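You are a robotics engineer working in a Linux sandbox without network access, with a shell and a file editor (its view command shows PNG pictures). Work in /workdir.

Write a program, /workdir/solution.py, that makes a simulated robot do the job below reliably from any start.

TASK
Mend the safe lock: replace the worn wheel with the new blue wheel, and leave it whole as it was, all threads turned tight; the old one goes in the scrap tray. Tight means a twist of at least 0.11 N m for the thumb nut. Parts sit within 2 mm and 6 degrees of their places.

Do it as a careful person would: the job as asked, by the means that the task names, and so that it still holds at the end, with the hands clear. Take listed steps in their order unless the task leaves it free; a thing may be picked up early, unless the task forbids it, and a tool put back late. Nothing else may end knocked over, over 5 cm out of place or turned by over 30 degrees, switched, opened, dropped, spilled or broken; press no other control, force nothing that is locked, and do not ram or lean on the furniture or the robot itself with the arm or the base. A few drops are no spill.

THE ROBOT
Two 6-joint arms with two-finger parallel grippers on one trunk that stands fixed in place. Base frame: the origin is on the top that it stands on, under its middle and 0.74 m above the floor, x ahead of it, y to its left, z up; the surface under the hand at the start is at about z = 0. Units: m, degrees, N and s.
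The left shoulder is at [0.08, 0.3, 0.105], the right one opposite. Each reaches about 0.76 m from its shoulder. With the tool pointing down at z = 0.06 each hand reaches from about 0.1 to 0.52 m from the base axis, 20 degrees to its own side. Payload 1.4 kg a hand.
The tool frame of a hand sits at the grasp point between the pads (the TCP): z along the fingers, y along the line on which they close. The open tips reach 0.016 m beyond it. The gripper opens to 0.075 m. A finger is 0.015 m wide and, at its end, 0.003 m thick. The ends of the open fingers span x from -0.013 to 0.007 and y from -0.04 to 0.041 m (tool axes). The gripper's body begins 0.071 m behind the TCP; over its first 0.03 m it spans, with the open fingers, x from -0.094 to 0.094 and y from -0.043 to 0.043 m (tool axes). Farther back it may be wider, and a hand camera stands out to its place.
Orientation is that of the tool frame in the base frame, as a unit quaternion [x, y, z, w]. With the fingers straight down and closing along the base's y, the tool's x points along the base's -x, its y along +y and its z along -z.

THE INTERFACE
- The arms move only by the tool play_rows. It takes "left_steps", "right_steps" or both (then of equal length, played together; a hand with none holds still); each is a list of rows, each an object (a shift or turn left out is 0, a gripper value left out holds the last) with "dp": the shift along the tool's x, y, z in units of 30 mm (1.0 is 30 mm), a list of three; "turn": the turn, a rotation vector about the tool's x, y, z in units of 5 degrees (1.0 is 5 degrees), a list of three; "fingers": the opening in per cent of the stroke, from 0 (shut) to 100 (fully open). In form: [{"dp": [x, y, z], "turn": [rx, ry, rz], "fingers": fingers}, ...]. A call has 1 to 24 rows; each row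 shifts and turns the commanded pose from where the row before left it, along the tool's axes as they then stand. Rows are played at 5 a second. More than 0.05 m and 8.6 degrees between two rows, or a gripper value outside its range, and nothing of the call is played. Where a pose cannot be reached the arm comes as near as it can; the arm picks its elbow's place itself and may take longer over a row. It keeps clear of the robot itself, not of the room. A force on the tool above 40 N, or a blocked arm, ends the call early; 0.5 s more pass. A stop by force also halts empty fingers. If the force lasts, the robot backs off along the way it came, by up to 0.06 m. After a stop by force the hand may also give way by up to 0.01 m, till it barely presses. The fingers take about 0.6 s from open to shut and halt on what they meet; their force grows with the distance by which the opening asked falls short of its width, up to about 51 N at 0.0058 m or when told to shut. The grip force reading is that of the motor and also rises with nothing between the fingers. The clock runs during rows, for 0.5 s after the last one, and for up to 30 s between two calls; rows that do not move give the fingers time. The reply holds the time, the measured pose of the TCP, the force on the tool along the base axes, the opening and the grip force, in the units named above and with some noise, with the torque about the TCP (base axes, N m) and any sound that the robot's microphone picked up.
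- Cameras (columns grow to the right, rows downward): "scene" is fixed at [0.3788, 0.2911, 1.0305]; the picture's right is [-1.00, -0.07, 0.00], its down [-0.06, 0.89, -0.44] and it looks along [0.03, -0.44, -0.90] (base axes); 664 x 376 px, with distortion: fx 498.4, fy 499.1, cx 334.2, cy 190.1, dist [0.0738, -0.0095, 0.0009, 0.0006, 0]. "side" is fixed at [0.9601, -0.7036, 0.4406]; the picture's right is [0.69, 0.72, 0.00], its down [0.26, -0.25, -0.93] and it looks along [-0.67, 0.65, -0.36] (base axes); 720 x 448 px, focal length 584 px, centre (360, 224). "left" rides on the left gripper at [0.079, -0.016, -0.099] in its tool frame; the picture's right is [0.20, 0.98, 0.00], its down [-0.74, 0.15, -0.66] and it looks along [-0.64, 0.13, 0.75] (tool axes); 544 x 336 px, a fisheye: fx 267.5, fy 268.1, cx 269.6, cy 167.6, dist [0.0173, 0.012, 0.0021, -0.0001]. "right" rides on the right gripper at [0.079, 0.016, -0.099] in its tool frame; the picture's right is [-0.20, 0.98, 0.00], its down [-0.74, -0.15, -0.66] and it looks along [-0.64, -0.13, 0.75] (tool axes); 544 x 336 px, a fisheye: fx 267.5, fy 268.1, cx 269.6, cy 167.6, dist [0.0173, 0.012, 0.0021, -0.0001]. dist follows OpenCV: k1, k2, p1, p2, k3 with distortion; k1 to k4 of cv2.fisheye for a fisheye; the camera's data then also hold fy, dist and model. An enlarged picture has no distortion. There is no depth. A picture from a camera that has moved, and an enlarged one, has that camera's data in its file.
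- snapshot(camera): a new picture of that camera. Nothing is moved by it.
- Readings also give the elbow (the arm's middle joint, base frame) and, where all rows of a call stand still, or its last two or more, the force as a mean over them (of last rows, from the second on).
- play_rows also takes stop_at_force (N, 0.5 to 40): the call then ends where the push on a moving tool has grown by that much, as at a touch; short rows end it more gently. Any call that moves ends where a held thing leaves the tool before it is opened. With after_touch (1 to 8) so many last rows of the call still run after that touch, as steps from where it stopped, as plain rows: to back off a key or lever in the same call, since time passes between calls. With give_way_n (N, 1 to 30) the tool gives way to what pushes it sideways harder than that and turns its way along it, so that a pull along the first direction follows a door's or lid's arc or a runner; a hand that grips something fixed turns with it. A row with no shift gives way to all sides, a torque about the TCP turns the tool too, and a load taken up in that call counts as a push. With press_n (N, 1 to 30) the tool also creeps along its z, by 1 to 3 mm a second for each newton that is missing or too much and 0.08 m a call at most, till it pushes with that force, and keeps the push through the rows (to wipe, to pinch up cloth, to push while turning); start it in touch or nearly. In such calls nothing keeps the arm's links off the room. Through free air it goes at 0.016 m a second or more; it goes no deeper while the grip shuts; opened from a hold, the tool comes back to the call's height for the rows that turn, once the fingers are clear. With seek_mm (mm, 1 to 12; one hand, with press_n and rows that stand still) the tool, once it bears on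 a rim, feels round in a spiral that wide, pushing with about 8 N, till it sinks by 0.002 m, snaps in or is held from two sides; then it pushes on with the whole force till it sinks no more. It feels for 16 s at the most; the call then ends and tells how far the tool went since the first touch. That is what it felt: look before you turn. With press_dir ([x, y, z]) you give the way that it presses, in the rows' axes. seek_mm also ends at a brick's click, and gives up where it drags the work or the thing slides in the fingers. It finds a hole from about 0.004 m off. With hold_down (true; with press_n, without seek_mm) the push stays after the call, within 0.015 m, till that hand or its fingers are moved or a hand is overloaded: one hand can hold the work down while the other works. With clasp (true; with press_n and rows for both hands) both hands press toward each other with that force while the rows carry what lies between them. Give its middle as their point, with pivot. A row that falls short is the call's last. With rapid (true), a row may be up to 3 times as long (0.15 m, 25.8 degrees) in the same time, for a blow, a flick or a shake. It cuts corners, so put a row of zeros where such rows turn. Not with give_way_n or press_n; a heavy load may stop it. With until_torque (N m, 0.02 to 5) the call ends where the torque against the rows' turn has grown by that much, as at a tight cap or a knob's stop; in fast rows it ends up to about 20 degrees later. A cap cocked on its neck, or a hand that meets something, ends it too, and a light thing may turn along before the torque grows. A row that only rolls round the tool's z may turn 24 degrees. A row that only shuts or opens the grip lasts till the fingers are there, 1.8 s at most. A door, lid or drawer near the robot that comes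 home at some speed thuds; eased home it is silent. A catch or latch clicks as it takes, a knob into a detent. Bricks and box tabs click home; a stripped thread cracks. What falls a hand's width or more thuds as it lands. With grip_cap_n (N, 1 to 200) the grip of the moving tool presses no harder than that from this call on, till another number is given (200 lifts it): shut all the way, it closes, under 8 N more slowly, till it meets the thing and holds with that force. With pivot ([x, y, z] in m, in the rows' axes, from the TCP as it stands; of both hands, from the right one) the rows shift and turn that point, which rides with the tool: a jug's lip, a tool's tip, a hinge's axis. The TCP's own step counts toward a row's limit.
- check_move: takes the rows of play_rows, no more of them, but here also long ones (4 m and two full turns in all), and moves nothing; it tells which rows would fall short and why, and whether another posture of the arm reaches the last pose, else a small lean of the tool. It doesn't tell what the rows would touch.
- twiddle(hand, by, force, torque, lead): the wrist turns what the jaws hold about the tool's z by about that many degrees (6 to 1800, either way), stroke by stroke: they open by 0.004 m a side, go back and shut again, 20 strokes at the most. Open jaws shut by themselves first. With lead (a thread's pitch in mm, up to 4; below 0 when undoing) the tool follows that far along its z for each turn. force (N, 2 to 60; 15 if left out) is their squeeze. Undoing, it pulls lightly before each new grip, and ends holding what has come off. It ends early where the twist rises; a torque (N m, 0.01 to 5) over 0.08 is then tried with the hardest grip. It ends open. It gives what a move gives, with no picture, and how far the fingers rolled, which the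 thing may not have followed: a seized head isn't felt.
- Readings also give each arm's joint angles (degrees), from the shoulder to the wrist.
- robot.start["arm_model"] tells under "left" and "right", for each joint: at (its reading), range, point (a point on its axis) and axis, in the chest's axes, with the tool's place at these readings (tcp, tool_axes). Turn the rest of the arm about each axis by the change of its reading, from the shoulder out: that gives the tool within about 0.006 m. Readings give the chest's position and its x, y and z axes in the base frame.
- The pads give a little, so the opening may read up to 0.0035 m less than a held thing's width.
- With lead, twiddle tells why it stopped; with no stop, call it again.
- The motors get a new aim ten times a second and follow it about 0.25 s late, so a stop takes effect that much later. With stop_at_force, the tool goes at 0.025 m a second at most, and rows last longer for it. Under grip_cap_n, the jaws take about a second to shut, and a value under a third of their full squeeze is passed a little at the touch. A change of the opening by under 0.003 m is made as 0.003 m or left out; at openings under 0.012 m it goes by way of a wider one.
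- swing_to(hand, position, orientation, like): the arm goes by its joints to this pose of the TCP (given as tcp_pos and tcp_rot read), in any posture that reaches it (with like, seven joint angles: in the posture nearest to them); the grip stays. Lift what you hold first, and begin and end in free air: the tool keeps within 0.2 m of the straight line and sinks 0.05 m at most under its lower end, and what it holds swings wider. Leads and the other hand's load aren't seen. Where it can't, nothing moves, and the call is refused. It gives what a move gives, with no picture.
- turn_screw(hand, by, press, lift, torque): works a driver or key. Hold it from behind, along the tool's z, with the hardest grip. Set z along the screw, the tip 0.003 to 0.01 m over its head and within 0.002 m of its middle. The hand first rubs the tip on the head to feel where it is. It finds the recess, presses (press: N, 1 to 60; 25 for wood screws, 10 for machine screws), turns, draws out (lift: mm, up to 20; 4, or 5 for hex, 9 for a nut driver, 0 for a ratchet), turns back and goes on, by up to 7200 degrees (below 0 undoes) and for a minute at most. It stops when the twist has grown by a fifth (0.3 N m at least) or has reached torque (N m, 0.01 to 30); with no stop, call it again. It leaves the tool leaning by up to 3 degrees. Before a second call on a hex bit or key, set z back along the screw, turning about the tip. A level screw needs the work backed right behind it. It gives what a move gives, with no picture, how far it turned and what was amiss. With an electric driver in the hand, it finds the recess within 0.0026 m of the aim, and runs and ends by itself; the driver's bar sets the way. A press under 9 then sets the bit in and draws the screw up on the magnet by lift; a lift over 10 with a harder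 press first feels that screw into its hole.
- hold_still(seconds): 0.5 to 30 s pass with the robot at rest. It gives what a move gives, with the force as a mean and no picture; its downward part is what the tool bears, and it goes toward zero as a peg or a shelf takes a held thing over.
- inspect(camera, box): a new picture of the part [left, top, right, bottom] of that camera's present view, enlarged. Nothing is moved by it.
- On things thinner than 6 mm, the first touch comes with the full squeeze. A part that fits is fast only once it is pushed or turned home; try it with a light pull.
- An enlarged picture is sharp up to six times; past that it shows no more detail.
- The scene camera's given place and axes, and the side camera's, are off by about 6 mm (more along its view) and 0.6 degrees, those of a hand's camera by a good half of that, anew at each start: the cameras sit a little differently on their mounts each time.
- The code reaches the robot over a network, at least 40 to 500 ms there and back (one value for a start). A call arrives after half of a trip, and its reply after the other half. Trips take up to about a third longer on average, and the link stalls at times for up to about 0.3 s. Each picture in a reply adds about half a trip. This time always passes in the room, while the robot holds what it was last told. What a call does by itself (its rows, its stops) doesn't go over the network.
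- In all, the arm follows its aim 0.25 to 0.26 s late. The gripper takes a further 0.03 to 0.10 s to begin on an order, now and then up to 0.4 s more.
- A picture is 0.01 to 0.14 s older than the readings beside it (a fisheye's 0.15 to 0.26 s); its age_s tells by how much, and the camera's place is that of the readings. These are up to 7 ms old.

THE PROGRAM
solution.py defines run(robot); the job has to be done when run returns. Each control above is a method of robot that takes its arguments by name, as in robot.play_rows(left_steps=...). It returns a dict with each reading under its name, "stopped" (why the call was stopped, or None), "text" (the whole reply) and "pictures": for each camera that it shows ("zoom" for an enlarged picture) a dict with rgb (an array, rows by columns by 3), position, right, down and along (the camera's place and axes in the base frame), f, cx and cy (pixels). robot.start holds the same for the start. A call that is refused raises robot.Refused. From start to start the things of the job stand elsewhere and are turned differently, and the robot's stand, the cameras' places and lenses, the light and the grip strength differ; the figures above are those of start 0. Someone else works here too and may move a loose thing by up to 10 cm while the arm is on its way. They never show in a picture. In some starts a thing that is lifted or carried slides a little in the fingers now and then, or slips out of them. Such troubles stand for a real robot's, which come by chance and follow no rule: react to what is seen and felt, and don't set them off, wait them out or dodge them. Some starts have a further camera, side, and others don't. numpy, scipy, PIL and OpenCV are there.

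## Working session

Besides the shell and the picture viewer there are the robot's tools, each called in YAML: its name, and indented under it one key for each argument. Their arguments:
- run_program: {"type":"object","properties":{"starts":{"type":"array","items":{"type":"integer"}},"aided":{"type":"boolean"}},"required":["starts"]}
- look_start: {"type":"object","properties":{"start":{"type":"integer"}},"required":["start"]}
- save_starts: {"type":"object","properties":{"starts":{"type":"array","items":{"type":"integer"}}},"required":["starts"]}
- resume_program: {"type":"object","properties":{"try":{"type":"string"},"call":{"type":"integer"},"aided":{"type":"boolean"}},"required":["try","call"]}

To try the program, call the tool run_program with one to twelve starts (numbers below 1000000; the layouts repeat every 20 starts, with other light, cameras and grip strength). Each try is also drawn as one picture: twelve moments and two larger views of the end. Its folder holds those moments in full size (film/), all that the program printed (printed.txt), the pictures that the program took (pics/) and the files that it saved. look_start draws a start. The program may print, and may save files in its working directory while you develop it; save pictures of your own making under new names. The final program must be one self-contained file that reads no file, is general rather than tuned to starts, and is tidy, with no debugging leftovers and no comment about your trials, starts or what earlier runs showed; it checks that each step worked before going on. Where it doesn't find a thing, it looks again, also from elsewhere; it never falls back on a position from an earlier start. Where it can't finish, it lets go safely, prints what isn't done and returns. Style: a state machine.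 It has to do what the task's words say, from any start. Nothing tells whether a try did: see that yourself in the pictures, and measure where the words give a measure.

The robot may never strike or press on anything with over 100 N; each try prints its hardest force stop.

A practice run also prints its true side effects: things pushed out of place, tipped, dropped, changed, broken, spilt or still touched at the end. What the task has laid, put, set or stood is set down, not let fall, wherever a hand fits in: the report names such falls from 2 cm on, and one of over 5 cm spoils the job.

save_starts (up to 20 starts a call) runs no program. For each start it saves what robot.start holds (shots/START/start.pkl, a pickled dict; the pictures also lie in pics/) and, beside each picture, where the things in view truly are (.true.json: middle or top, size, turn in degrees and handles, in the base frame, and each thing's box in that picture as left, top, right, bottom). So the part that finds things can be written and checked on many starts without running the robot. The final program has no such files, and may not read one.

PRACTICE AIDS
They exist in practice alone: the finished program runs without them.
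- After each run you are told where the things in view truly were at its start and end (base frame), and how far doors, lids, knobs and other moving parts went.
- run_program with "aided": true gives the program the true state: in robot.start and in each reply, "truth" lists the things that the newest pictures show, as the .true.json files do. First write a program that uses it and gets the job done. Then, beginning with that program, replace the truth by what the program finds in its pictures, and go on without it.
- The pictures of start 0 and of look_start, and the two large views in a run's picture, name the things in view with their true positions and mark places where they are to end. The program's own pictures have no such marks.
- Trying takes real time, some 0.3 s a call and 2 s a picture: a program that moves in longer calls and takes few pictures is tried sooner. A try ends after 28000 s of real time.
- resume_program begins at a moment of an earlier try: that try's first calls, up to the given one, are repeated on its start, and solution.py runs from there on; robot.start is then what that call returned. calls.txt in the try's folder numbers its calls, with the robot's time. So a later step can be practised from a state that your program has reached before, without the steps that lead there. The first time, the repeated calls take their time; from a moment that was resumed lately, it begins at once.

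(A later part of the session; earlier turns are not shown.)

```bash
cd /workdir; cat src/e_bench.py
```

```text
# ---------------------------------------------------------------- what lies where

GOOD_SHARE = 0.6
SEARCH_SPAN = 0.17
GRID_STEP = 5 * MM
GRID = level_grid((0, 0), 0.45, GRID_STEP, 0.0)


class Bench:
    """What is known of the things on the bench, and the ways of seeing them."""

    def __init__(self, robot):
        self.scene, self.arm = SceneCamera(robot), None
        self.places, self.seated, self.notches = {}, set(), {}
        self.held = self.in_hand = None
        self.once_bare = False

    def seat(self, part):
        return self.places[BASE] @ part.seat

    def held_pose(self):
        return self.arm.pose() @ self.in_hand

    def view(self, eye, points, subjects=()):
        picture, camera = eye.look(points)
        blockers = [(thing.shape, pose) for thing, pose in self.places.items()
                    if thing not in subjects and thing not in (STAND, TRAY)]
        if eye is self.arm:
            tool = camera @ inverse(eye.mount)
            blockers.append((finger_bodies(eye.opening()), tool))
            if self.held and self.held not in subjects:
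                blockers.append((self.held.shape, tool @ self.in_hand))
        return View(picture, camera, blockers)

    def see_lock(self, room=10 * MM):
        """Learn from the lock, which is screwed down, where the hand truly is."""
        lock = self.places[BASE]
        shape = BASE.shape.joined(*((part.shape, inverse(lock) @ pose)
                                    for part, pose in self.places.items() if part in self.seated))
        view = self.view(self.arm, BASE.cage(lock, room), self.seated | {BASE})
        slack = (10, 10, 10, 3, 3, 3)
        match = fit(shape, lock, [view], slack)
        if match.share < 0.8:
            guesses = scan(shape, lock, view, room + 15 * MM, 2.5 * MM, np.arange(-6, 7, 3) * DEG, best=3)
            rough = [fit(shape, guess, [view], slack, 7 * MM).pose for guess in guesses]
            match = max([match] + [fit(shape, pose, [view], slack) for pose in rough], key=lambda one: one.count)
        if match.share < GOOD_SHARE or match.count < 80:
            raise Trouble("the hand camera does not make out the lock")
        tool = view.pose @ inverse(self.arm.mount)
        self.arm.learn(tool, lock @ inverse(match.pose) @ tool)

    def see_held(self):
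        """Learn how the held part sits between the fingers."""
        part = self.held
        view = self.view(self.arm, part.cage(self.held_pose(), 8 * MM), [part])
        tool, shape = view.pose @ inverse(self.arm.mount), Shape().joined((part.shape, self.in_hand))
        match = fit(shape, tool, [view], (3, 1, 2, 0.7, 2, 0.5), 3 * MM)
        if match.share < 0.8:
            pad = frame((0, 0, TIP - 4 * MM))
            for pivot, slide in itertools.product((0, -8, 8, -16, 16), (0, 3)):
                guess = tool @ pad @ frame((0, 0, slide * MM), turn((0, pivot * DEG, 0))) @ inverse(pad)
                other = fit(shape, guess, [view], (4, 1, 4, 0.7, 6, 0.5), 4 * MM)
                match = other if other.count > 1.1 * match.count else match
        if match.share < GOOD_SHARE:
            raise Trouble(f"the {part.name} does not sit in the fingers as it should")
        self.in_hand = inverse(tool) @ match.pose @ self.in_hand

    def recognise(self, thing, guess, eye, span, any_turn=False):
        """Look for the thing within span of the guess, and note its place if it is there."""
        view = self.view(eye, thing.cage(guess, span + any_turn * (thing.radius - thing.width / 2)), [thing])
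        step = max(span / 16, thing.radius / 35, 0.6 * MM)
        sway = thing.period / 2 if any_turn else min(thing.period, 12 * DEG)
        yaws = np.linspace(-sway, sway, 2 * int(sway * thing.radius / (3 * step)) + 1)
        slack = (5, 5, 4 if eye is self.arm else 10, 0.7, 0.7, 5 if thing.period else 0.01)
        matches = [fit(thing.shape, pose, [view], slack, 2 * MM + step)
                   for pose in scan(thing.shape, guess, view, span, step, yaws, best=2)]
        match = max(matches, key=lambda one: one.count)
        whole = len(view.outline(thing.shape, match.pose, clipped=False)[0])
        if match.share < GOOD_SHARE or match.count < 0.35 * whole:
            return False
        foot, yaw = match.pose[:3, 3], yaw_of(match.pose)
        if eye is not self.arm:
            sight = foot - view.pose[:3, 3]
            foot = foot + sight * (guess[2, 3] - foot[2]) / sight[2]
        elif thing.notch is not None:
            yaw += self.turn_by_notch(thing, match.pose, view)
        self.places[thing] = upright(foot, yaw)
        return True

    def orient_lock(self, lock, eye):
        """The lock's pose with its x toward the bolt, or None if the picture does not tell which end that is."""
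        view, votes = self.view(eye, CLOSED_LOCK.cage(lock, 10 * MM)), 0
        lock = fit(CLOSED_LOCK.shape, lock, [view], (10, 10, 10, 1, 1, 2)).pose
        view.blockers = [(HOOD.shape, lock @ HOOD.seat)] + [(nut.shape, lock @ nut.seat) for nut in NUTS]
        ends = {1: lock, -1: lock @ upright((0, 0, 0), np.pi)}
        for way, pose in ends.items():
            bolt, screws = view.hits(Shape(BOLT), pose), view.hits(Shape(*SCREWS[:2]), pose)
            if len(bolt) >= 6 and bolt.mean() > 0.5:
                votes += way
            elif len(bolt) >= 6 and bolt.mean() < 0.25 and screws.sum() > 0.6 * len(screws):
                votes -= way
        return ends.get(np.sign(votes))

    def turn_by_notch(self, part, pose, view):
        """How far the part is turned from the pose, by where its notch lay when it was first seen."""
        angle, clarity = find_notch(view, pose, part.radius, part.height, part.notch)
        return wrapped(angle - self.notches.setdefault(part, angle)) if clarity > 1.4 else 0.0

    def see(self, thing, span=10 * MM):
        return self.recognise(thing, self.places[thing], self.arm, span)

    def search(self, thing, eye, centre, span):
        """Look over the bench round the centre, then closely at the likeliest patches."""
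        ground = level_grid(centre, span, span / 2, 0.0).reshape(-1, 3)
        view = self.view(eye, ground)
        found = patches(view, thing.tint, thing.patch, centre + UP * thing.height, span)
        for other, pose in self.places.items():
            if other not in (thing, BASE, STAND, TRAY) and other not in self.seated:
                found = found[other.distance(pose, found) > 5 * MM]
        yaw = yaw_of(self.places.get(thing, np.eye(4)))
        return any(self.recognise(thing, upright(point - UP * thing.height, yaw), eye, 0.55 * thing.radius, True)
                   for point in found[:4])

    def work_area(self):
        """The grid's points, and which of them lie in front of the lock and in easy reach."""
        points = carry(self.places[BASE], GRID)
        return points, (GRID[..., 1] < 15 * MM) & (length(points) > 0.15) & (abs(self.arm.reach(points) - 0.32) < 0.115)

    def see_bare(self):
        """Which points of the grid have the bench's own colour just now."""
        points, area = self.work_area()
        view = self.view(self.scene, points[area])
        pixels = view.project(points)
        tones = cv2.GaussianBlur(np.log(view.sample(pixels) + 8), (0, 0), 1)
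        tones -= np.median(tones[area & view.inside(pixels)], axis=0)
        light = tones.mean(-1)
        bare = view.inside(pixels) & (length(tones - light[..., None]) < 0.11) & (light > -0.6) & (light < 0.3)
        self.once_bare = self.once_bare | bare
        return bare

    def free_spots(self, part):
        """Bare places for the part, the handiest first; all lie between things that stand on the bench."""
        points, usable = self.work_area()
        standing = [self.arm.pivots[0], self.arm.pivots[0] * (1, -1, 1)]
        for thing in BASE, TRAY, STAND:
            standing.extend(thing.cage(self.places[thing], 0))
        standing = carry(inverse(self.places[BASE]), standing)
        usable &= ((GRID >= standing.min(0)) & (GRID <= standing.max(0)))[..., :2].all(-1)
        room_now, room_once = (cv2.distanceTransform(mask.astype(np.uint8), cv2.DIST_L2, 5) * GRID_STEP
                               for mask in (self.see_bare(), self.once_bare))
        usable &= room_once > part.radius
        for thing, pose in self.places.items():
            usable &= thing.distance(pose, points) > part.radius + 20 * MM
        cost = length(GRID) + 0.3 * (room_now < part.radius)
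        return points[usable][np.argsort(cost[usable])]
```

```bash
cd /workdir; cat src/f_hands.py
```

```text
# ---------------------------------------------------------------- handling

CLEAR_HEIGHT = 80 * MM
JAW_ROOM = 14 * MM
FULL_GRIP = 200
LIGHT_GRIP = 10
TIGHT = 0.11


class Hand:
    """The working arm's ways of handling the parts. A grasp is the part's pose in the tool's frame."""

    def __init__(self, arm, bench):
        self.arm, self.bench = arm, bench

    # -- choosing

    def is_clear(self, part, tool):
        """Whether the fingers can open and shut round the part there without touching anything else."""
        rims = np.vstack([carry(pose, thing.shape.rims()) for thing, pose in self.bench.places.items() if thing is not part])
        rims = rims[rims[:, 2] > carry(tool, (0, 0, TIP))[2] + 2 * MM]
        return not len(rims) or finger_bodies(part.width, JAW_ROOM).gap(carry(inverse(tool), rims)) > 3 * MM

    def suits(self, part, grasp, pose, margin=1 * DEG):
        """Whether the part can be taken from that pose, or brought to it, in this grasp."""
        arm, tool = self.arm, pose @ inverse(grasp)
        in_lock = BASE.distance(self.bench.places[BASE], pose[:3, 3]) == 0
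        lift = in_lock * (max(part.entry, POST_TOP) - part.seat[2, 3])
        return (abs(arm.roll(tool)) < 112 * DEG - margin and self.is_clear(part, tool)
                and all(arm.margin(shifted(tool, UP * height)) > margin for height in (0, lift + 15 * MM))
                and not (length(tool[:2, 3]) < 0.16 and arm.fouls_robot(tool)))

    def choose_grasp(self, part, *poses):
        """The most upright grasp that suits all these poses of the part, or None."""
        turns = [0] if part.period else sorted(range(-90, 90, 6), key=abs)
        for lean, margin in (0, 4), (6, 4), (0, 1), (-6, 2), (12, 2), (-12, 2), (20, 2), (30, 2):
            tips = UP * (part.hold + 6 * MM * abs(np.sin(lean * DEG)))
            for degrees, back in itertools.product(turns, (0, 180)):
                grasp = inverse(tool_at(tips, (degrees + back) * DEG, lean * DEG))
                if all(self.suits(part, grasp, pose, margin * DEG) for pose in poses):
                    return grasp
        return None

    def choose_spot(self, part, avoid=()):
        """A pose on the bare bench to which the held part can go, and from which it can be fitted."""
        arm, bench = self.arm, self.bench
        home = self.choose_grasp(part, bench.seat(part))
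        tried = list(avoid)
        for point in bench.free_spots(part):
            if all(length(point - other) > 18 * MM for other in tried):
                tried.append(point)
                for swing in 0, 30, -30, 60, -60, 90, -90, 135, -135, 180:
                    pose = upright(point, yaw_of(bench.places[BASE]) + swing * DEG)
                    if all(self.suits(part, grasp, pose, 4 * DEG) for grasp in (bench.in_hand, home)):
                        return pose
        raise Trouble(f"there is no room on the bench for the {part.name}")

    def choose_strokes(self, tips):
        """The tool's poses over the widest clockwise stroke that the arm can make round a nut."""
        arm, best = self.arm, []
        for lean in 0, 8, -8, 16:
            poses = [tool_at(tips, arm.bearing(tips) + roll * DEG, lean * DEG) for roll in np.arange(112.5, -113, -7.5)]
            for fine, run in itertools.groupby(poses, lambda pose: arm.margin(shifted(pose, UP * 10 * MM)) > 1.5 * DEG):
                best = max(best, list(run) if fine else [], key=len)
            if len(best) > 18:
                break
        if len(best) < 6:
            raise Trouble("a thumb nut is out of the arm's reach")
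        spare = max(0, len(best) - 24) // 2
        return best[spare:spare + 24]

    # -- moving

    def lowest(self, tool):
        bench = self.bench
        tips = carry(tool, (0, 0, TIP))[2]
        return min(tips, carry(tool @ bench.in_hand, bench.held.foot)[:, 2].min()) if bench.held else tips

    def raised(self, tool):
        return shifted(tool, UP * max(0, CLEAR_HEIGHT - self.lowest(tool)))

    def rise(self):
        self.arm.move(self.raised(self.arm.goal), stride=8 * MM)

    def travel(self, goal, **options):
        """Go to the goal, if need be over the top of everything on the bench."""
        arm, way = self.arm, difference(goal, self.arm.goal)
        if length(way[:2]) > 12 * MM or length(way[3:]) > 8 * DEG:
            self.rise()
            arm.move(self.raised(goal), **options)
        arm.move(goal, stride=10 * MM, **options)

    def holds(self, part):
        return abs(self.arm.opening() - part.width + 1.5 * MM) < 3 * MM

    def hover(self, part, grasp, height):
        """Bring the open fingertips this high over the part's top."""
        tool = shifted(self.bench.places[part] @ inverse(grasp), UP * (part.height - part.hold + height))
        self.travel(shifted(tool, UP * 8 * MM), opening=part.width + JAW_ROOM)
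        self.arm.settle(tool, 2 * MM, 2 * MM)

    def take(self, part, grasp):
        arm, bench = self.arm, self.bench
        tool = bench.places[part] @ inverse(grasp)
        arm.settle(shifted(tool, UP * (part.height - part.hold + 3 * MM)))
        arm.move(tool, stride=3 * MM)
        if arm.pose()[2, 3] > tool[2, 3] + 2.5 * MM:
            arm.shift(-UP * 2 * MM)
        arm.relax()
        arm.grip(0, grip_cap_n=FULL_GRIP)
        if not self.holds(part):
            arm.grip(part.width + JAW_ROOM)
            raise Trouble(f"the fingers missed the {part.name}")
        self.now_holding(part, bench.places[part])

    def now_holding(self, part, pose):
        bench = self.bench
        bench.held, bench.in_hand = part, inverse(self.arm.pose()) @ pose
        bench.in_hand[1, 3] = 0
        bench.seated.discard(part)
        del bench.places[part]

    def lower(self, distance, push):
        """Bring the held part down by that distance and push a little beyond; tells how far it is short."""
        arm = self.arm
        level = arm.pose()[2, 3] - distance
        arm.shift(UP * (level - push - arm.goal[2, 3]), stride=3 * MM)
        return arm.pose()[2, 3] - level

    def let_go(self):
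        arm, bench, part = self.arm, self.bench, self.bench.held
        arm.relax()
        pose = bench.held_pose()
        arm.grip(part.width + JAW_ROOM)
        bench.places[part], bench.held = upright(pose[:3, 3], yaw_of(pose)), None
        arm.shift(UP * (part.height - part.hold + 10 * MM))

    def set_down(self, pose):
        """Lay the held part on the bench; tells whether it got there."""
        arm, bench = self.arm, self.bench
        self.travel(shifted(pose, UP * 14 * MM) @ inverse(bench.in_hand))
        bench.see_held()
        arm.settle(shifted(pose, UP * 10 * MM) @ inverse(bench.in_hand), 3 * MM, 3 * MM)
        if self.lower(bench.held_pose()[2, 3], 6 * MM) > 7 * MM:
            return False
        self.let_go()
        return True

    def thread_on(self, part):
        """Bring the held part's hole onto its post or stud; tells whether it went on."""
        arm, bench, drift = self.arm, self.bench, np.zeros(3)
        seat = bench.seat(part)

        def over(level):
            return shifted(seat, UP * (level - seat[2, 3]) - drift) @ inverse(bench.in_hand)

        first = max(part.entry + 10 * MM, BASE.height + 8 * MM if part is HOOD else 0)
        self.travel(over(first))
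        bench.see_lock()
        bench.see_held()
        arm.settle(over(first), 1.5 * MM, 3 * MM)
        arm.move(over(part.entry + 10 * MM), stride=4 * MM)
        for attempt in range(14):
            arm.settle(over(part.entry + 6.5 * MM))
            arm.move(over(part.entry + 1.5 * MM), stride=2 * MM)
            bench.see_lock()
            bench.see_held()
            miss = (bench.held_pose()[:3, 3] - seat[:3, 3]) * (1, 1, 0)
            if length(miss) < (0.8 + 0.1 * attempt) * MM:
                if self.lower(bench.held_pose()[2, 3] - part.entry, 6.5 * MM) < -3 * MM:
                    return True
            if attempt:
                drift += 0.5 * miss
            arm.move(over(part.entry + 8 * MM), stride=4 * MM)
        return False

    def lay_in_tray(self):
        """Set the held wheel on the tray's floor, leaning the hand outward as far as its reach asks for."""
        arm, bench, part = self.arm, self.bench, self.bench.held
        spot = carry(bench.places[TRAY], UP * TRAY_FLOOR)
        spot -= turn(UP * arm.bearing(spot)) @ (20 * MM, 0, 0)
        tool = self.leaning_over(spot + UP * 20 * MM)
        tool = shifted(tool, UP * (spot[2] - self.lowest(tool)))
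        self.travel(shifted(tool, UP * (TRAY.height + 12 * MM)))
        was = bench.places[TRAY]
        if not bench.see(TRAY, 30 * MM):
            return False
        tool = shifted(tool, bench.places[TRAY][:3, 3] - was[:3, 3])
        arm.move(shifted(tool, UP * (TRAY.height + 12 * MM)), shifted(tool, UP * 15 * MM), stride=8 * MM)
        self.lower(arm.pose()[2, 3] - tool[2, 3], 5 * MM)
        self.let_go()
        bench.places[part][2, 3] = bench.places[TRAY][2, 3] + TRAY_FLOOR
        return True

    def leaning_over(self, point):
        """The most upright pose of the tool with the fingertips at the point."""
        for lean in range(0, 52, 2):
            tool = tool_at(point, self.arm.bearing(point), lean * DEG)
            if self.arm.margin(tool) > 3 * DEG:
                return tool
        raise Trouble("that place is out of the arm's reach")

    # -- thumb nuts

    def reach_for_nut(self, nut, tool):
        """Bring the open fingers round the nut, at this pose of a stroke."""
        arm, opening = self.arm, nut.width + JAW_ROOM
        if length(arm.goal[:3, 3] - tool[:3, 3]) > 12 * MM:
            above = shifted(tool, UP * 18 * MM)
            self.travel(above, opening=opening)
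            arm.settle(above, 2 * MM, 2 * MM)
            self.bench.see_lock()
            arm.settle(above, 1.5 * MM, 2 * MM)
        arm.move(tool, stride=4 * MM, swing=8 * DEG)
        arm.settle(tool, 1.2 * MM, 1.5 * MM, tries=3)

    def pinch_nut(self, nut, force):
        self.arm.grip(0, grip_cap_n=force)
        if not self.holds(nut):
            self.unpinch_nut(nut)
            raise Trouble(f"the fingers missed the {nut.name}")

    def unpinch_nut(self, nut):
        self.arm.relax()
        self.arm.grip(nut.width + JAW_ROOM)

    def comes_free(self):
        """Pull lightly at the pinched nut; tells whether it came along."""
        arm, start = self.arm, self.arm.goal
        level = arm.pose()[2, 3]
        arm.shift(UP * 8 * MM)
        if arm.pose()[2, 3] > level + 4 * MM:
            return True
        arm.move(start, stride=8 * MM)
        return False
```

```bash
cd /workdir; cat src/g_job.py; cat dbg.py; cat solution.py; cat build.sh; cat tools.py sub.py mont.py
```

```text
# ---------------------------------------------------------------- the job

ASIDE, SCRAP, LOCK = "laid aside", "put in the scrap tray", "fitted"
STEPS = ([(part, ASIDE) for part in (*NUTS, HOOD, CAM, RED_WHEEL, SPACER)] + [(WORN_WHEEL, SCRAP)]
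         + [(part, LOCK) for part in (NEW_WHEEL, SPACER, RED_WHEEL, CAM, HOOD, *NUTS)])
SPARES = (NEW_WHEEL, STAND.height), (TRAY, 0.0)
TROUBLES_PER_STEP = 8
MOST_TURNING = 12 * 360 * DEG


class Job:
    """A state machine: each state is a method that does its work, checks it, and returns the next state."""

    def __init__(self, robot):
        self.arms = [Arm(robot, side) for side in ("left", "right")]
        self.bench = Bench(robot)
        self.arm = self.hand = None
        self.steps, self.troubles = list(STEPS), 0
        self.threaded, self.turned, self.idle_twist = set(NUTS), {}, [0.0]
        self.resume = self.find_lock

    @property
    def part(self):
        return self.steps[0][0]

    @property
    def destination(self):
        return self.steps[0][1]

    # -- getting ready

    def find_lock(self):
        """Look with the scene camera; if that does not do, again with one hand after the other drawn back."""
        lock = self.spot_lock()
        for arm in self.arms:
            if lock is None:
                start = arm.goal
                self.draw_back(arm)
                lock = self.spot_lock()
                arm.move(start, stride=15 * MM)
        if lock is None:
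            raise Trouble("the lock is not made out")
        bench = self.bench
        bench.places[BASE] = upright(lock[:3, 3] * (1, 1, 0), yaw_of(lock))
        for part, destination in STEPS:
            if destination != LOCK:
                bench.places[part] = bench.seat(part)
                bench.seated.add(part)
        return self.choose_arm

    def spot_lock(self):
        bench = self.bench
        if not bench.search(CLOSED_LOCK, bench.scene, np.array([0.35, 0.0, 0.0]), 0.55):
            return None
        lock = bench.places.pop(CLOSED_LOCK)
        oriented = bench.orient_lock(lock, bench.scene)
        return None if oriented is None else upright(lock[:3, 3], yaw_of(oriented))

    @staticmethod
    def draw_back(arm):
        arm.regain_aim()
        arm.shift((-0.13, 0, 0), stride=15 * MM)

    def choose_arm(self):
        """The nearer arm works, unless it stands behind the lock, where the leaflet is in its way."""
        bench, lock = self.bench, self.bench.places[BASE]
        self.arms.sort(key=lambda arm: arm.reach(lock[:3, 3]) + 0.5 * max(0, carry(inverse(lock), arm.pivots[0])[1]))
        self.arm = bench.arm = self.arms[0]
        self.hand = Hand(self.arm, bench)
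        bench.see_bare()
        self.draw_back(self.arm)
        for thing, level in SPARES:
            bench.search(thing, bench.scene, lock[:3, 3] + UP * level, 0.45)
        self.home, self.resume = self.arm.goal, self.check_camera
        return self.check_camera

    def check_camera(self):
        """Turn the hand till its fingertips stand out well from what lies behind them."""
        arm, tries = self.arm, []
        for degrees in 0, 50, 90, -50, -90:
            swing = turn(UP * degrees * DEG * np.sign(self.home[1, 3]))
            arm.move(frame(self.home[:3, 3], swing @ self.home[:3, :3]), opening=FULL_OPENING)
            tries.append(arm.find_mount())
            if tries[-1][1] > 0.9:
                break
        mount, share = max(tries, key=lambda one: one[1])
        if share < GOOD_SHARE:
            raise Trouble("the hand camera does not make out the fingertips")
        arm.mount, self.resume = mount, self.check_arm
        return self.check_arm

    def check_arm(self):
        """Look at the lock from several places to learn how far the readings are off, and feel the joints' friction."""
        arm, lock = self.arm, self.bench.places[BASE]
        along = min(yaw_of(lock), yaw_of(lock) + np.pi, key=lambda yaw: abs(wrapped(yaw - arm.bearing(lock[:3, 3]))))
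        for back, swing, height, room in (45, 0, 100, 55), (20, 25, 90, 20), (0, -20, 85, 10), (0, 0, 90, 10):
            tool = tool_at(carry(upright(lock[:3, 3], along), np.array([-back, 0, height]) * MM), along + swing * DEG)
            arm.move(tool)
            arm.ease_to(tool)
            self.bench.see_lock(room * MM)
        arm.find_friction()
        self.resume = self.find_spares
        return self.find_spares

    def find_spares(self):
        bench, lock = self.bench, self.bench.places[BASE][:3, 3]
        for thing, level in SPARES:
            if thing not in bench.places:
                self.hunt(thing, lock + UP * level, 0.45)
        bench.places[STAND] = upright(bench.places[NEW_WHEEL][:3, 3] * (1, 1, 0))
        idle = self.arms[1]
        if length(idle.goal[:2, 3] - bench.places[TRAY][:2, 3]) < 0.25:
            idle.regain_aim()
            idle.shift(UP * 0.12, stride=15 * MM)
        self.resume = self.next_move
        return self.next_move

    def hunt(self, thing, centre, span):
        """Search round the centre with both cameras, with the hand here and at several other places."""
        arm, bench = self.arm, self.bench
        lock = bench.places[BASE][:3, 3]
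        for stage in range(5):
            if stage:
                toward = (centre, lock)[stage % 2]
                yaw = arm.bearing(toward) + (0, 25, -35, -25, 35)[stage] * DEG
                tips = arm.pivots[0] * (1, 1, 0) + turn(UP * arm.bearing(toward)) @ (0.25, 0, 0.11)
                self.hand.travel(tool_at(tips, yaw, 10 * DEG), opening=FULL_OPENING if not bench.held else None)
            if any(bench.search(thing, eye, centre, span) for eye in (bench.scene, arm)):
                return
        raise Trouble(f"the {thing.name} is nowhere to be seen")

    # -- one part after the other

    def next_move(self):
        if not self.steps:
            return self.withdraw
        if self.part in self.threaded:
            return self.loosen if self.destination == ASIDE else self.run_down
        if not self.bench.held:
            return self.pick
        if self.destination == SCRAP:
            return self.scrap
        fits = self.destination == LOCK and self.hand.suits(self.part, self.bench.in_hand, self.bench.seat(self.part), 0.2 * DEG)
        return self.insert if fits else self.lay_aside

    def step_done(self):
        print(f"{self.part.name}: {self.destination}")
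        self.steps.pop(0)
        self.troubles = 0
        return self.next_move

    def strokes(self):
        return self.hand.choose_strokes(carry(self.bench.seat(self.part), UP * 6 * MM))

    def loosen(self):
        arm, hand, nut, stroke = self.arm, self.hand, self.part, self.strokes()[::-1]
        while self.turned.get(nut, 0) < MOST_TURNING:
            hand.reach_for_nut(nut, stroke[0])
            hand.pinch_nut(nut, FULL_GRIP)
            arm.move(*stroke[1:], swing=8 * DEG)
            self.turned[nut] = self.turned.get(nut, 0) + 7.5 * DEG * (len(stroke) - 1)
            if hand.comes_free():
                self.threaded.remove(nut)
                hand.now_holding(nut, upright(carry(arm.pose(), (0, 0, TIP)) - UP * 1.5 * MM, yaw_of(self.bench.seat(nut))))
                hand.rise()
                self.bench.see_held()
                return self.next_move
            hand.unpinch_nut(nut)
        self.turned[nut] = 0
        raise Trouble(f"the {nut.name} does not come off")

    def pick(self):
        hand, bench, part = self.hand, self.bench, self.part
        for _ in range(4):
            expected = bench.places[part]
            grasp = hand.choose_grasp(part, expected, bench.seat(part))
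            grasp = hand.choose_grasp(part, expected) if grasp is None else grasp
            if grasp is None:
                raise Trouble(f"the fingers cannot get at the {part.name}")
            hand.hover(part, grasp, 8 * MM)
            if part in bench.seated:
                bench.see_lock()
            if not bench.see(part):
                bench.seated.discard(part)
                self.hunt(part, expected[:3, 3] * (1, 1, 0), SEARCH_SPAN)
            elif length(difference(bench.places[part], expected)[3:]) < 4 * DEG:
                if part is WORN_WHEEL and part in bench.notches:
                    bench.notches.setdefault(NEW_WHEEL, bench.notches[part])
                hand.take(part, grasp)
                hand.rise()
                bench.see_held()
                return self.next_move
        raise Trouble(f"the {part.name} does not stay where it was seen")

    def lay_aside(self):
        hand, bench, part, taken = self.hand, self.bench, self.part, []
        while not hand.set_down(pose := hand.choose_spot(part, taken)):
            taken.append(pose[:3, 3])
            hand.rise()
        if not bench.see(part):
            raise Trouble(f"the {part.name} is not where it was laid")
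        return self.step_done if self.destination == ASIDE else self.next_move

    def scrap(self):
        hand, bench, part = self.hand, self.bench, self.part
        if not hand.lay_in_tray():
            self.hunt(TRAY, bench.places[TRAY][:3, 3] * (1, 1, 0), SEARCH_SPAN)
            raise Trouble("the scrap tray is not where it was")
        hand.rise()
        if not bench.see(part, 25 * MM) or TRAY.distance(bench.places[TRAY], bench.places[part][:3, 3]) > 0:
            raise Trouble(f"the {part.name} is not seen in the tray")
        return self.step_done

    def insert(self):
        arm, hand, bench, part = self.arm, self.hand, self.bench, self.part
        if not hand.thread_on(part):
            raise Trouble(f"the {part.name} does not go on")
        if part in NUTS:
            return self.start_thread
        if hand.lower(bench.held_pose()[2, 3] - part.seat[2, 3], 4 * MM) > 2.5 * MM:
            raise Trouble(f"the {part.name} sticks on its way down")
        hand.let_go()
        bench.seated.add(part)
        return self.check_seat

    def check_seat(self):
        bench, part = self.bench, self.part
        yaw = yaw_of(bench.places[part])
        bench.places[part] = upright(bench.seat(part)[:3, 3], yaw)
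        bench.see_lock()
        if not bench.see(part, 4 * MM):
            raise Trouble(f"the {part.name} is not seen in its place")
        off = difference(bench.places[part], bench.seat(part))
        if length(off[:3]) > 1.8 * MM or (part is not SPACER and abs(off[5]) > 3.5 * DEG):
            raise Trouble(f"the {part.name} sits {length(off[:3]) / MM:.1f} mm and {off[5] / DEG:.1f} degrees off")
        return self.step_done

    def start_thread(self):
        """Press the nut lightly on the thread and give it its first turn before letting go."""
        arm, hand, bench, nut = self.arm, self.hand, self.bench, self.part
        hand.lower(bench.held_pose()[2, 3] - nut.seat[2, 3] - 5 * MM, 3 * MM)
        axis = frame(bench.seat(nut)[:3, 3])
        twists = [axis @ upright((0, 0, 0), -k * 7.5 * DEG) @ inverse(axis) @ arm.goal for k in range(1, 21)]
        arm.move(*itertools.takewhile(lambda tool: arm.margin(tool) > 1.5 * DEG, twists), swing=8 * DEG)
        hand.let_go()
        bench.seated.add(nut)
        self.threaded.add(nut)
        return self.run_down

    def run_down(self):
        """Turn the nut as far as it was undone, in a grip so light that it slips once the nut is down."""
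        arm, hand, nut, stroke = self.arm, self.hand, self.part, self.strokes()
        self.idle_twist = []
        for _ in range(int(np.ceil(max(self.turned[nut], 2 * np.pi) / (7.5 * DEG * (len(stroke) - 1))))):
            hand.reach_for_nut(nut, stroke[0])
            hand.pinch_nut(nut, LIGHT_GRIP)
            arm.move(*(shifted(tool, -UP * MM) for tool in stroke[1:]), swing=8 * DEG)
            self.idle_twist.append(arm.twist())
            hand.unpinch_nut(nut)
        self.turned[nut] = 0
        self.bench.places[nut] = self.bench.seat(nut)
        return self.tighten

    def tighten(self):
        """Turn in small steps with the full grip till the twist has grown well past what counts as tight."""
        arm, hand, nut, stroke = self.arm, self.hand, self.part, self.strokes()
        idle = np.median(self.idle_twist)
        for _ in range(4):
            hand.reach_for_nut(nut, stroke[0])
            hand.pinch_nut(nut, FULL_GRIP)
            twists = []
            for tool in arm.route(stroke[0], stroke[-1], 1.0, 4 * DEG):
                arm.move(tool, swing=2 * DEG)
                twists.append(arm.twist() - idle)
                if len(twists) > 3 and twists[-1] > 2 * TIGHT and twists[-2] > TIGHT:
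                    break
            hand.unpinch_nut(nut)
            if np.sort(twists)[-2:].mean() > 1.5 * TIGHT:
                print(f"{nut.name}: turned with {max(twists):.2f} N m")
                return self.check_nut
        raise Trouble(f"the {nut.name} does not get tight")

    def check_nut(self):
        bench, nut = self.bench, self.part
        self.arm.shift(UP * 16 * MM)
        bench.see_lock()
        if not bench.see(nut, 4 * MM) or bench.places[nut][2, 3] > nut.seat[2, 3] + 1.8 * MM:
            raise Trouble(f"the {nut.name} is not seen down on the hood")
        return self.step_done

    # -- endings and mishaps

    def withdraw(self):
        self.hand.travel(self.home, opening=FULL_OPENING)
        print("The lock is mended.")

    def recover(self):
        """Get the hand into free air, and take note if a part has left it."""
        arm, bench = self.arm, self.bench
        if arm:
            part = bench.held
            if part and not self.hand.holds(part):
                bench.places[part] = upright(bench.held_pose()[:3, 3] * (1, 1, 0), yaw_of(bench.held_pose()))
                bench.held = None
            if not bench.held:
                arm.grip(self.part.width + JAW_ROOM)
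            self.hand.rise()
            arm.regain_aim()
        return self.resume

    def give_up(self):
        for part, destination in self.steps:
            print(f"Not done: the {part.name} is not {destination}.")
        try:
            if self.bench.held:
                self.hand.set_down(self.hand.choose_spot(self.bench.held))
            if self.arm:
                self.hand.travel(self.home)
        except Trouble as trouble:
            print(f"The hand stays where it is: {trouble}.")


def run(robot):
    job = Job(robot)
    state = job.find_lock
    while state:
        try:
            state = state()
        except (Trouble, robot.Refused) as trouble:
            print(f"Trouble: {trouble}.")
            job.troubles += 1
            state = job.recover if job.troubles <= TROUBLES_PER_STEP else job.give_up
"""dev wrapper: runs lib.run with logging; pickles the job at each state for resuming."""
import sys,os,pickle,copyreg,time,traceback,functools
os.environ['OMP_NUM_THREADS']=os.environ['OPENBLAS_NUM_THREADS']='1'
sys.path.insert(0,'/workdir')
import numpy as np, cv2
cv2.setNumThreads(1)
import lib
from lib import *
np.set_printoptions(suppress=True,linewidth=200,precision=1)
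THINGS=[*NUTS,HOOD,CAM,SPACER,RED_WHEEL,WORN_WHEEL,NEW_WHEEL,BASE,CLOSED_LOCK,TRAY,STAND]
def thing(i): return THINGS[i]
for c in (Thing,Part): copyreg.pickle(c,lambda t:(thing,(THINGS.index(t),)))
def six(d): return np.r_[d[:3]/MM,d[3:]/DEG]
class Proxy:
    def __init__(s,r,n=0): s.r,s.n,s.t,s.truth,s.pic,s.start,s.Refused=r,n,0,[],0,r.start,r.Refused
    def __reduce__(s): return (int,())
    def __getattr__(s,k):
        f=getattr(s.r,k)
        def call(**kw):
            s.n+=1; out=f(**kw); s.t=out.get('t',s.t); s.truth=out.get('truth',s.truth); s.pic+=bool(out.get('pictures'))
            extra={k:v for k,v in out.items() if not k.startswith(('right','left','chest','stop')) and k not in('pictures','text','t','truth') and v}
            if extra: print('   !',s.n,extra)
            return out
        return call
R=None; FITS=[]; VIEWS=[]
def tru(part=None):
    key={'outer thumb nut':'nut','bolt-side thumb nut':'nut','drive cam':'cam'}.get(part.name,part.name) if part else ''
    return ' '.join(f"<{t['name'][:6]} {np.array(t['centre'])*1000} y{t.get('yaw')} t{t.get('tilt')}>" for t in R.truth if 'centre' in t and key in t['name'] and not any(w in t['name'] for w in('box','leaflet')))
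def wrap(cls,name,after):
    f=getattr(cls,name)
    @functools.wraps(f)
    def g(self,*a,**k):
        n0=len(FITS); before=after(self,None,None,a,True); out='raised'
        try: out=f(self,*a,**k); return out
        finally: after(self,out,before,a,False,FITS[n0:])
    setattr(cls,name,g)
def best(fits): 
    m=max(fits,key=lambda m:m.count) if fits else None
    return f'{m.share:.2f}/{m.count}'+(f'x{len(fits)}' if len(fits)>2 else '') if m else '-'
def install():
    fit0=lib.fit
    def fit(shape,guess,views,*a):
        m=fit0(shape,guess,views,*a); FITS.append(m); VIEWS[:]=max(VIEWS*(bool(VIEWS) and VIEWS[0][0] is views[0])+[(views[0],shape,m.pose,m.count)],key=lambda x:x[3]),; return m
    lib.fit=fit
    notch0=lib.find_notch
    def notch(*a):
        out=notch0(*a); print(f'    notch {out[0]/DEG:.1f} c{out[1]:.1f}'); return out
    lib.find_notch=notch
    def shot(tag):
        if VIEWS:
            import tools; v,s,p,_=VIEWS[0]; cv2.imwrite(f'bad_{R.n}_{tag}.jpg',tools.draw(v,(s,p))[...,::-1])
    def lock(b,out,before,a,pre,fits=()):
        if pre: return b.arm.pose()
        print(f'    lock {best(fits)}',six(difference(b.arm.pose(),before)),f'#{R.n}')
        if out=='raised' or max(m.share for m in fits)<.72: shot('lock')
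    def held(b,out,before,a,pre,fits=()):
        if pre: return b.in_hand
        print(f'    held {best(fits)}',six(difference(b.in_hand,before)),f'#{R.n}')
        if out=='raised' or max(m.share for m in fits)<.7: shot('held')
    def rec(b,out,before,a,pre,fits=()):
        if pre: return
        th=a[0]; p=b.places.get(th)
        print(f'    see {th.name[:9]} {type(a[2]).__name__[:3]} {out} {best(fits)}',*((p[:3,3]/MM,f'y{yaw_of(p)/DEG:.1f}','d',six(difference(p,a[1]))[:3]) if out is True else (a[1][:3,3]/MM,)),tru(th),f'#{R.n}')
        if out is not True or max(m.share for m in fits)<.7: shot('see')
    def lower(h,out,before,a,pre,fits=()):
        if pre: return
        b=h.bench; print('    lower',np.array(a)/MM,'short',out if out=='raised' else round(out/MM,1),'at',b.held_pose()[:3,3]/MM,'F',h.arm.reply[h.arm.side+'_force'])
    def grip(a,out,before,args,pre,fits=()):
        if not pre and args[0]==0 and STATE[0] not in('loosen','run_down'): print('    grip',round(a.opening()/MM,1),'tips',carry(a.pose(),(0,0,TIP))/MM,'h',round(heading(a.pose())/DEG),'tilt',round(tilt_of(a.pose())/DEG),'F',a.reply[a.side+'_force'])
    def free(h,out,before,a,pre,fits=()):
        if pre: return print(f'{h.arm.twist():.2f}',end=' ')
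        if out: print('free')
    def unpinch(h,out,before,a,pre,fits=()):
        if pre and STATE[0]!='loosen': print(f'{h.arm.twist():.2f}',end=' ')
    def friction(a,out,before,args,pre,fits=()):
        if not pre: print('    drag',(a.drag/DEG*10).round(),'droop',(a.droop/DEG*10).round(),'offs',a.offsets[:6]/DEG,a.offsets[6:]/MM)
    def mount(a,out,before,args,pre,fits=()):
        if not pre: print('    mount',best(fits),(out[0]-a.read_mount)[:3,3]/MM)
    for c,n,f in((Bench,'see_lock',lock),(Bench,'see_held',held),(Bench,'recognise',rec),(Hand,'lower',lower),(Arm,'grip',grip),(Hand,'comes_free',free),(Hand,'unpinch_nut',unpinch),(Arm,'find_friction',friction),(Arm,'find_mount',mount)): wrap(c,n,f)
    hits0=View.hits
    def hits(v,*a):
        h=hits0(v,*a); print('    hits',h.sum(),len(h)); return h
    View.hits=hits
    twist0=Arm.twist
    def twist(a):
        v=twist0(a)
        if STATE[0]=='tighten': print(v,end=',')
        return v
    Arm.twist=twist
STATE=['']
def main(robot,saved=None,stop=None,prepare=None):
    global R
    install(); R=Proxy(robot); screen=sys.stdout; sys.stdout=open('log.txt','w',buffering=1)
    if saved:
        job,name,R.n=pickle.load(open(saved,'rb')); job.bench.scene.robot=R; reply=R.hold_still(seconds=0.5)
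        for a in job.arms: a.robot,a.reply=R,reply
        state=getattr(job,name)
    else: job=Job(R); state=job.find_lock
    if prepare: state=prepare(job,R) or state
    os.makedirs('st',exist_ok=True)
    while state:
        STATE[0]=name=state.__name__
        if name not in('next_move','step_done'):
            print(f'\n[{name} {job.steps[0][0].name if job.steps else ""}] t={R.t:.0f} call={R.n} cpu={time.process_time():.0f}'.lstrip('\n' if name not in('tighten','check_nut') else ''),flush=True)
            for a in job.arms: a.lens=dict(a.lens,rgb=np.zeros(a.lens['rgb'].shape[:2],bool)); a.reply={k:v for k,v in a.reply.items() if k!='pictures'}
            job.bench.scene.lens=dict(job.bench.scene.lens,rgb=np.zeros(job.bench.scene.lens['rgb'].shape[:2],bool))
            pickle.dump((job,name,R.n),open(f'st/{R.n}.pkl','wb'))
            if stop and stop(job,name): break
        try: state=state()
        except (Trouble,robot.Refused) as t:
            print(f'TROUBLE: {t} (call {R.n})'); job.troubles+=1
            state=job.recover if job.troubles<=TROUBLES_PER_STEP else job.give_up
        except Exception: traceback.print_exc(file=sys.stdout); break
    print('END t',R.t,'calls',R.n); R.snapshot(camera='scene'); print(tru())
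    sys.stdout=screen; L=open('log.txt').read().split('\n')
    print(*[l[:130] for l in L if l.startswith(('TROUBLE','END','Trace'))][-7:],sep='\n')
    return job
import sys; sys.path.insert(0,'/workdir')
import dbg
def run(robot):
    dbg.main(robot)
#!/bin/bash
cd /workdir; cat src/*.py > ${1:-lib.py}
import pickle,glob,json
from lib import *
from mont import mont
np.set_printoptions(suppress=True,linewidth=170,precision=2)
def load(n,s='*'): return pickle.load(open(sorted(glob.glob(f'/workdir/runs/{n:03d}_start{s}'))[0]+'/log.pkl','rb'))
def readpose(r,h): return frame(r[h+'_tcp_pos'],Rotation.from_quat(r[h+'_tcp_rot']).as_matrix())
def draw(view,*items,scale=1):
    im=cv2.resize(view.image.clip(0,255).astype(np.uint8),None,fx=scale,fy=scale,interpolation=cv2.INTER_CUBIC)
    for shape,pose in items:
        pts,pix,n,t=view.outline(shape,pose)
        if not len(pts): continue
        m,s=view.steps(pix,n,t,2.0)
        for p,mm,ss in zip(pix,m,s):
            c=(0,255,0) if ss>.085 and abs(mm)<1.3 else (255,0,255)
            cv2.circle(im,tuple(np.round(((p+.5)*scale-.5)*16).astype(int)),14,c,-1,cv2.LINE_AA,4)
    return im
def six(d): return np.r_[d[:3]/MM,d[3:]/DEG]
def bundle(shape,obs,names=None,fixed=(),reach=3.0):
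    """obs: list of (view,pose). Linear BA of per-prism dx,dy,dtop,dlow,growx,growy (mm). fixed: (prism,param) pairs"""
    K=len(shape.pieces); H=np.eye(6*K)*0.05; b=np.zeros(6*K); N=np.zeros(K)
    for i,j in fixed: H[6*i+j,6*i+j]+=1e8
    data=[]
    for view,pose in obs:
        pts,pix,n,t=view.outline(shape,pose); m,s=view.steps(pix,n,t,reach); w=np.clip((s-.05)/.12,0,1)
        g=np.stack([((view.project(carry(pose,pts+1e-5*e))-pix)*n).sum(1) for e in np.eye(3)],1)/1e-5*MM
        Jp=np.c_[g,np.cross(pts*10,g)]; J=np.zeros((len(pts),6*K)); best=np.full(len(pts),1e9)
        for k,(at,pr) in enumerate(shape.pieces):
            l=carry(inverse(at),pts); d=length(l[:,None,:2]-pr.outline[None]); j=d.argmin(1)
            dd=d.min(1)+10*np.maximum(0,np.maximum(l[:,2]-pr.high,pr.low-l[:,2])); sel=(dd<best)&(dd<0.004); best[sel]=dd[sel]
            gl=g@at[:3,:3]; nn=pr.normals[j]; box=len(np.unique(pr.normals,axis=0))==4
            row=np.c_[gl[:,0],gl[:,1],gl[:,2]*(abs(l[:,2]-pr.high)<1e-6),gl[:,2]*(abs(l[:,2]-pr.low)<1e-6)*(pr.high>pr.low),
                      gl[:,0]*np.sign(l[:,0]-pr.outline[:,0].mean())*(abs(l[:,0]-pr.outline[:,0].mean())>np.ptp(pr.outline[:,0])/2-1e-5) if box else (gl[:,:2]*nn).sum(1), gl[:,1]*np.sign(l[:,1]-pr.outline[:,1].mean())*(abs(l[:,1]-pr.outline[:,1].mean())>np.ptp(pr.outline[:,1])/2-1e-5)*box]
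            J[sel]=0; J[sel,6*k:6*k+6]=row[sel]
        data.append([J,Jp,m,w,np.zeros(6)])
    x=np.zeros(6*K)
    for sc in (3,2,1,.7,.6,.6):
        HH=H.copy(); bb=b.copy(); keep=[]
        for J,Jp,m,w,y in data:
            ww=w/(1+((m-J@x-Jp@y)/sc)**2)**2
            A=np.linalg.inv(Jp.T@(Jp*ww[:,None])+1e-4*np.eye(6)); B=J.T@(Jp*ww[:,None])
            HH+=J.T@(J*ww[:,None])-B@A@B.T; bb+=J.T@(ww*m)-B@A@(Jp.T@(ww*m)); keep.append((A,ww))
        x=np.linalg.solve(HH,bb)
        for d,(A,ww) in zip(data,keep): d[4]=A@(d[1].T@(ww*(d[2]-d[0]@x)))
    sd=np.sqrt(np.diag(np.linalg.inv(HH)))
    for k in range(K):
        pr=shape.pieces[k][1]
        print(k,'at',carry(shape.pieces[k][0],np.r_[pr.outline.mean(0),pr.high])*1000,'r',round(np.ptp(pr.outline[:,0])*500,1),' d:',' '.join(f'{nm}={v:+.2f}' for nm,v,s in zip(('x','y','top','low','gx','gy'),x[6*k:],sd[6*k:]) if 1e-3<s<.5))
def pic(path):
    d=json.load(open(path[:-4]+'.json')); d['rgb']=cv2.imread(path)[...,::-1]; return d
def picview(path,blockers=()): p=pic(path); return View(p,camera_pose(p),blockers)
def sub(p,*pairs):
    s=open(p).read()
    for a,b in pairs:
        assert a in s,(p,a[:60]); s=s.replace(a,b)
    open(p,'w').write(s)
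import sys,glob
from PIL import Image, ImageDraw
def mont(fs,cols=2,out='v/m.png',scale=1):
    ims=[Image.open(f) if isinstance(f,str) else Image.fromarray(f) for f in fs]
    if scale!=1: ims=[i.resize((int(i.width*scale),int(i.height*scale)),Image.LANCZOS) for i in ims]
    w=max(i.width for i in ims); h=max(i.height for i in ims)
    W=Image.new('RGB',(w*cols,h*((len(ims)+cols-1)//cols)))
    for k,i in enumerate(ims):
        W.paste(i,(w*(k%cols),h*(k//cols)))
        if isinstance(fs[k],str): ImageDraw.Draw(W).text((w*(k%cols)+3,h*(k//cols)+3),fs[k].split('/')[-1],fill=(255,255,0))
    W.save(out)
if __name__=='__main__':
    run=sorted(glob.glob(f'runs/{sys.argv[1]}_*'))[0]; cols=int(sys.argv[2])
    mont([sorted(glob.glob(f'{run}/pics/{int(n):03d}_*.png'))[0] for n in sys.argv[3:]],cols)
```

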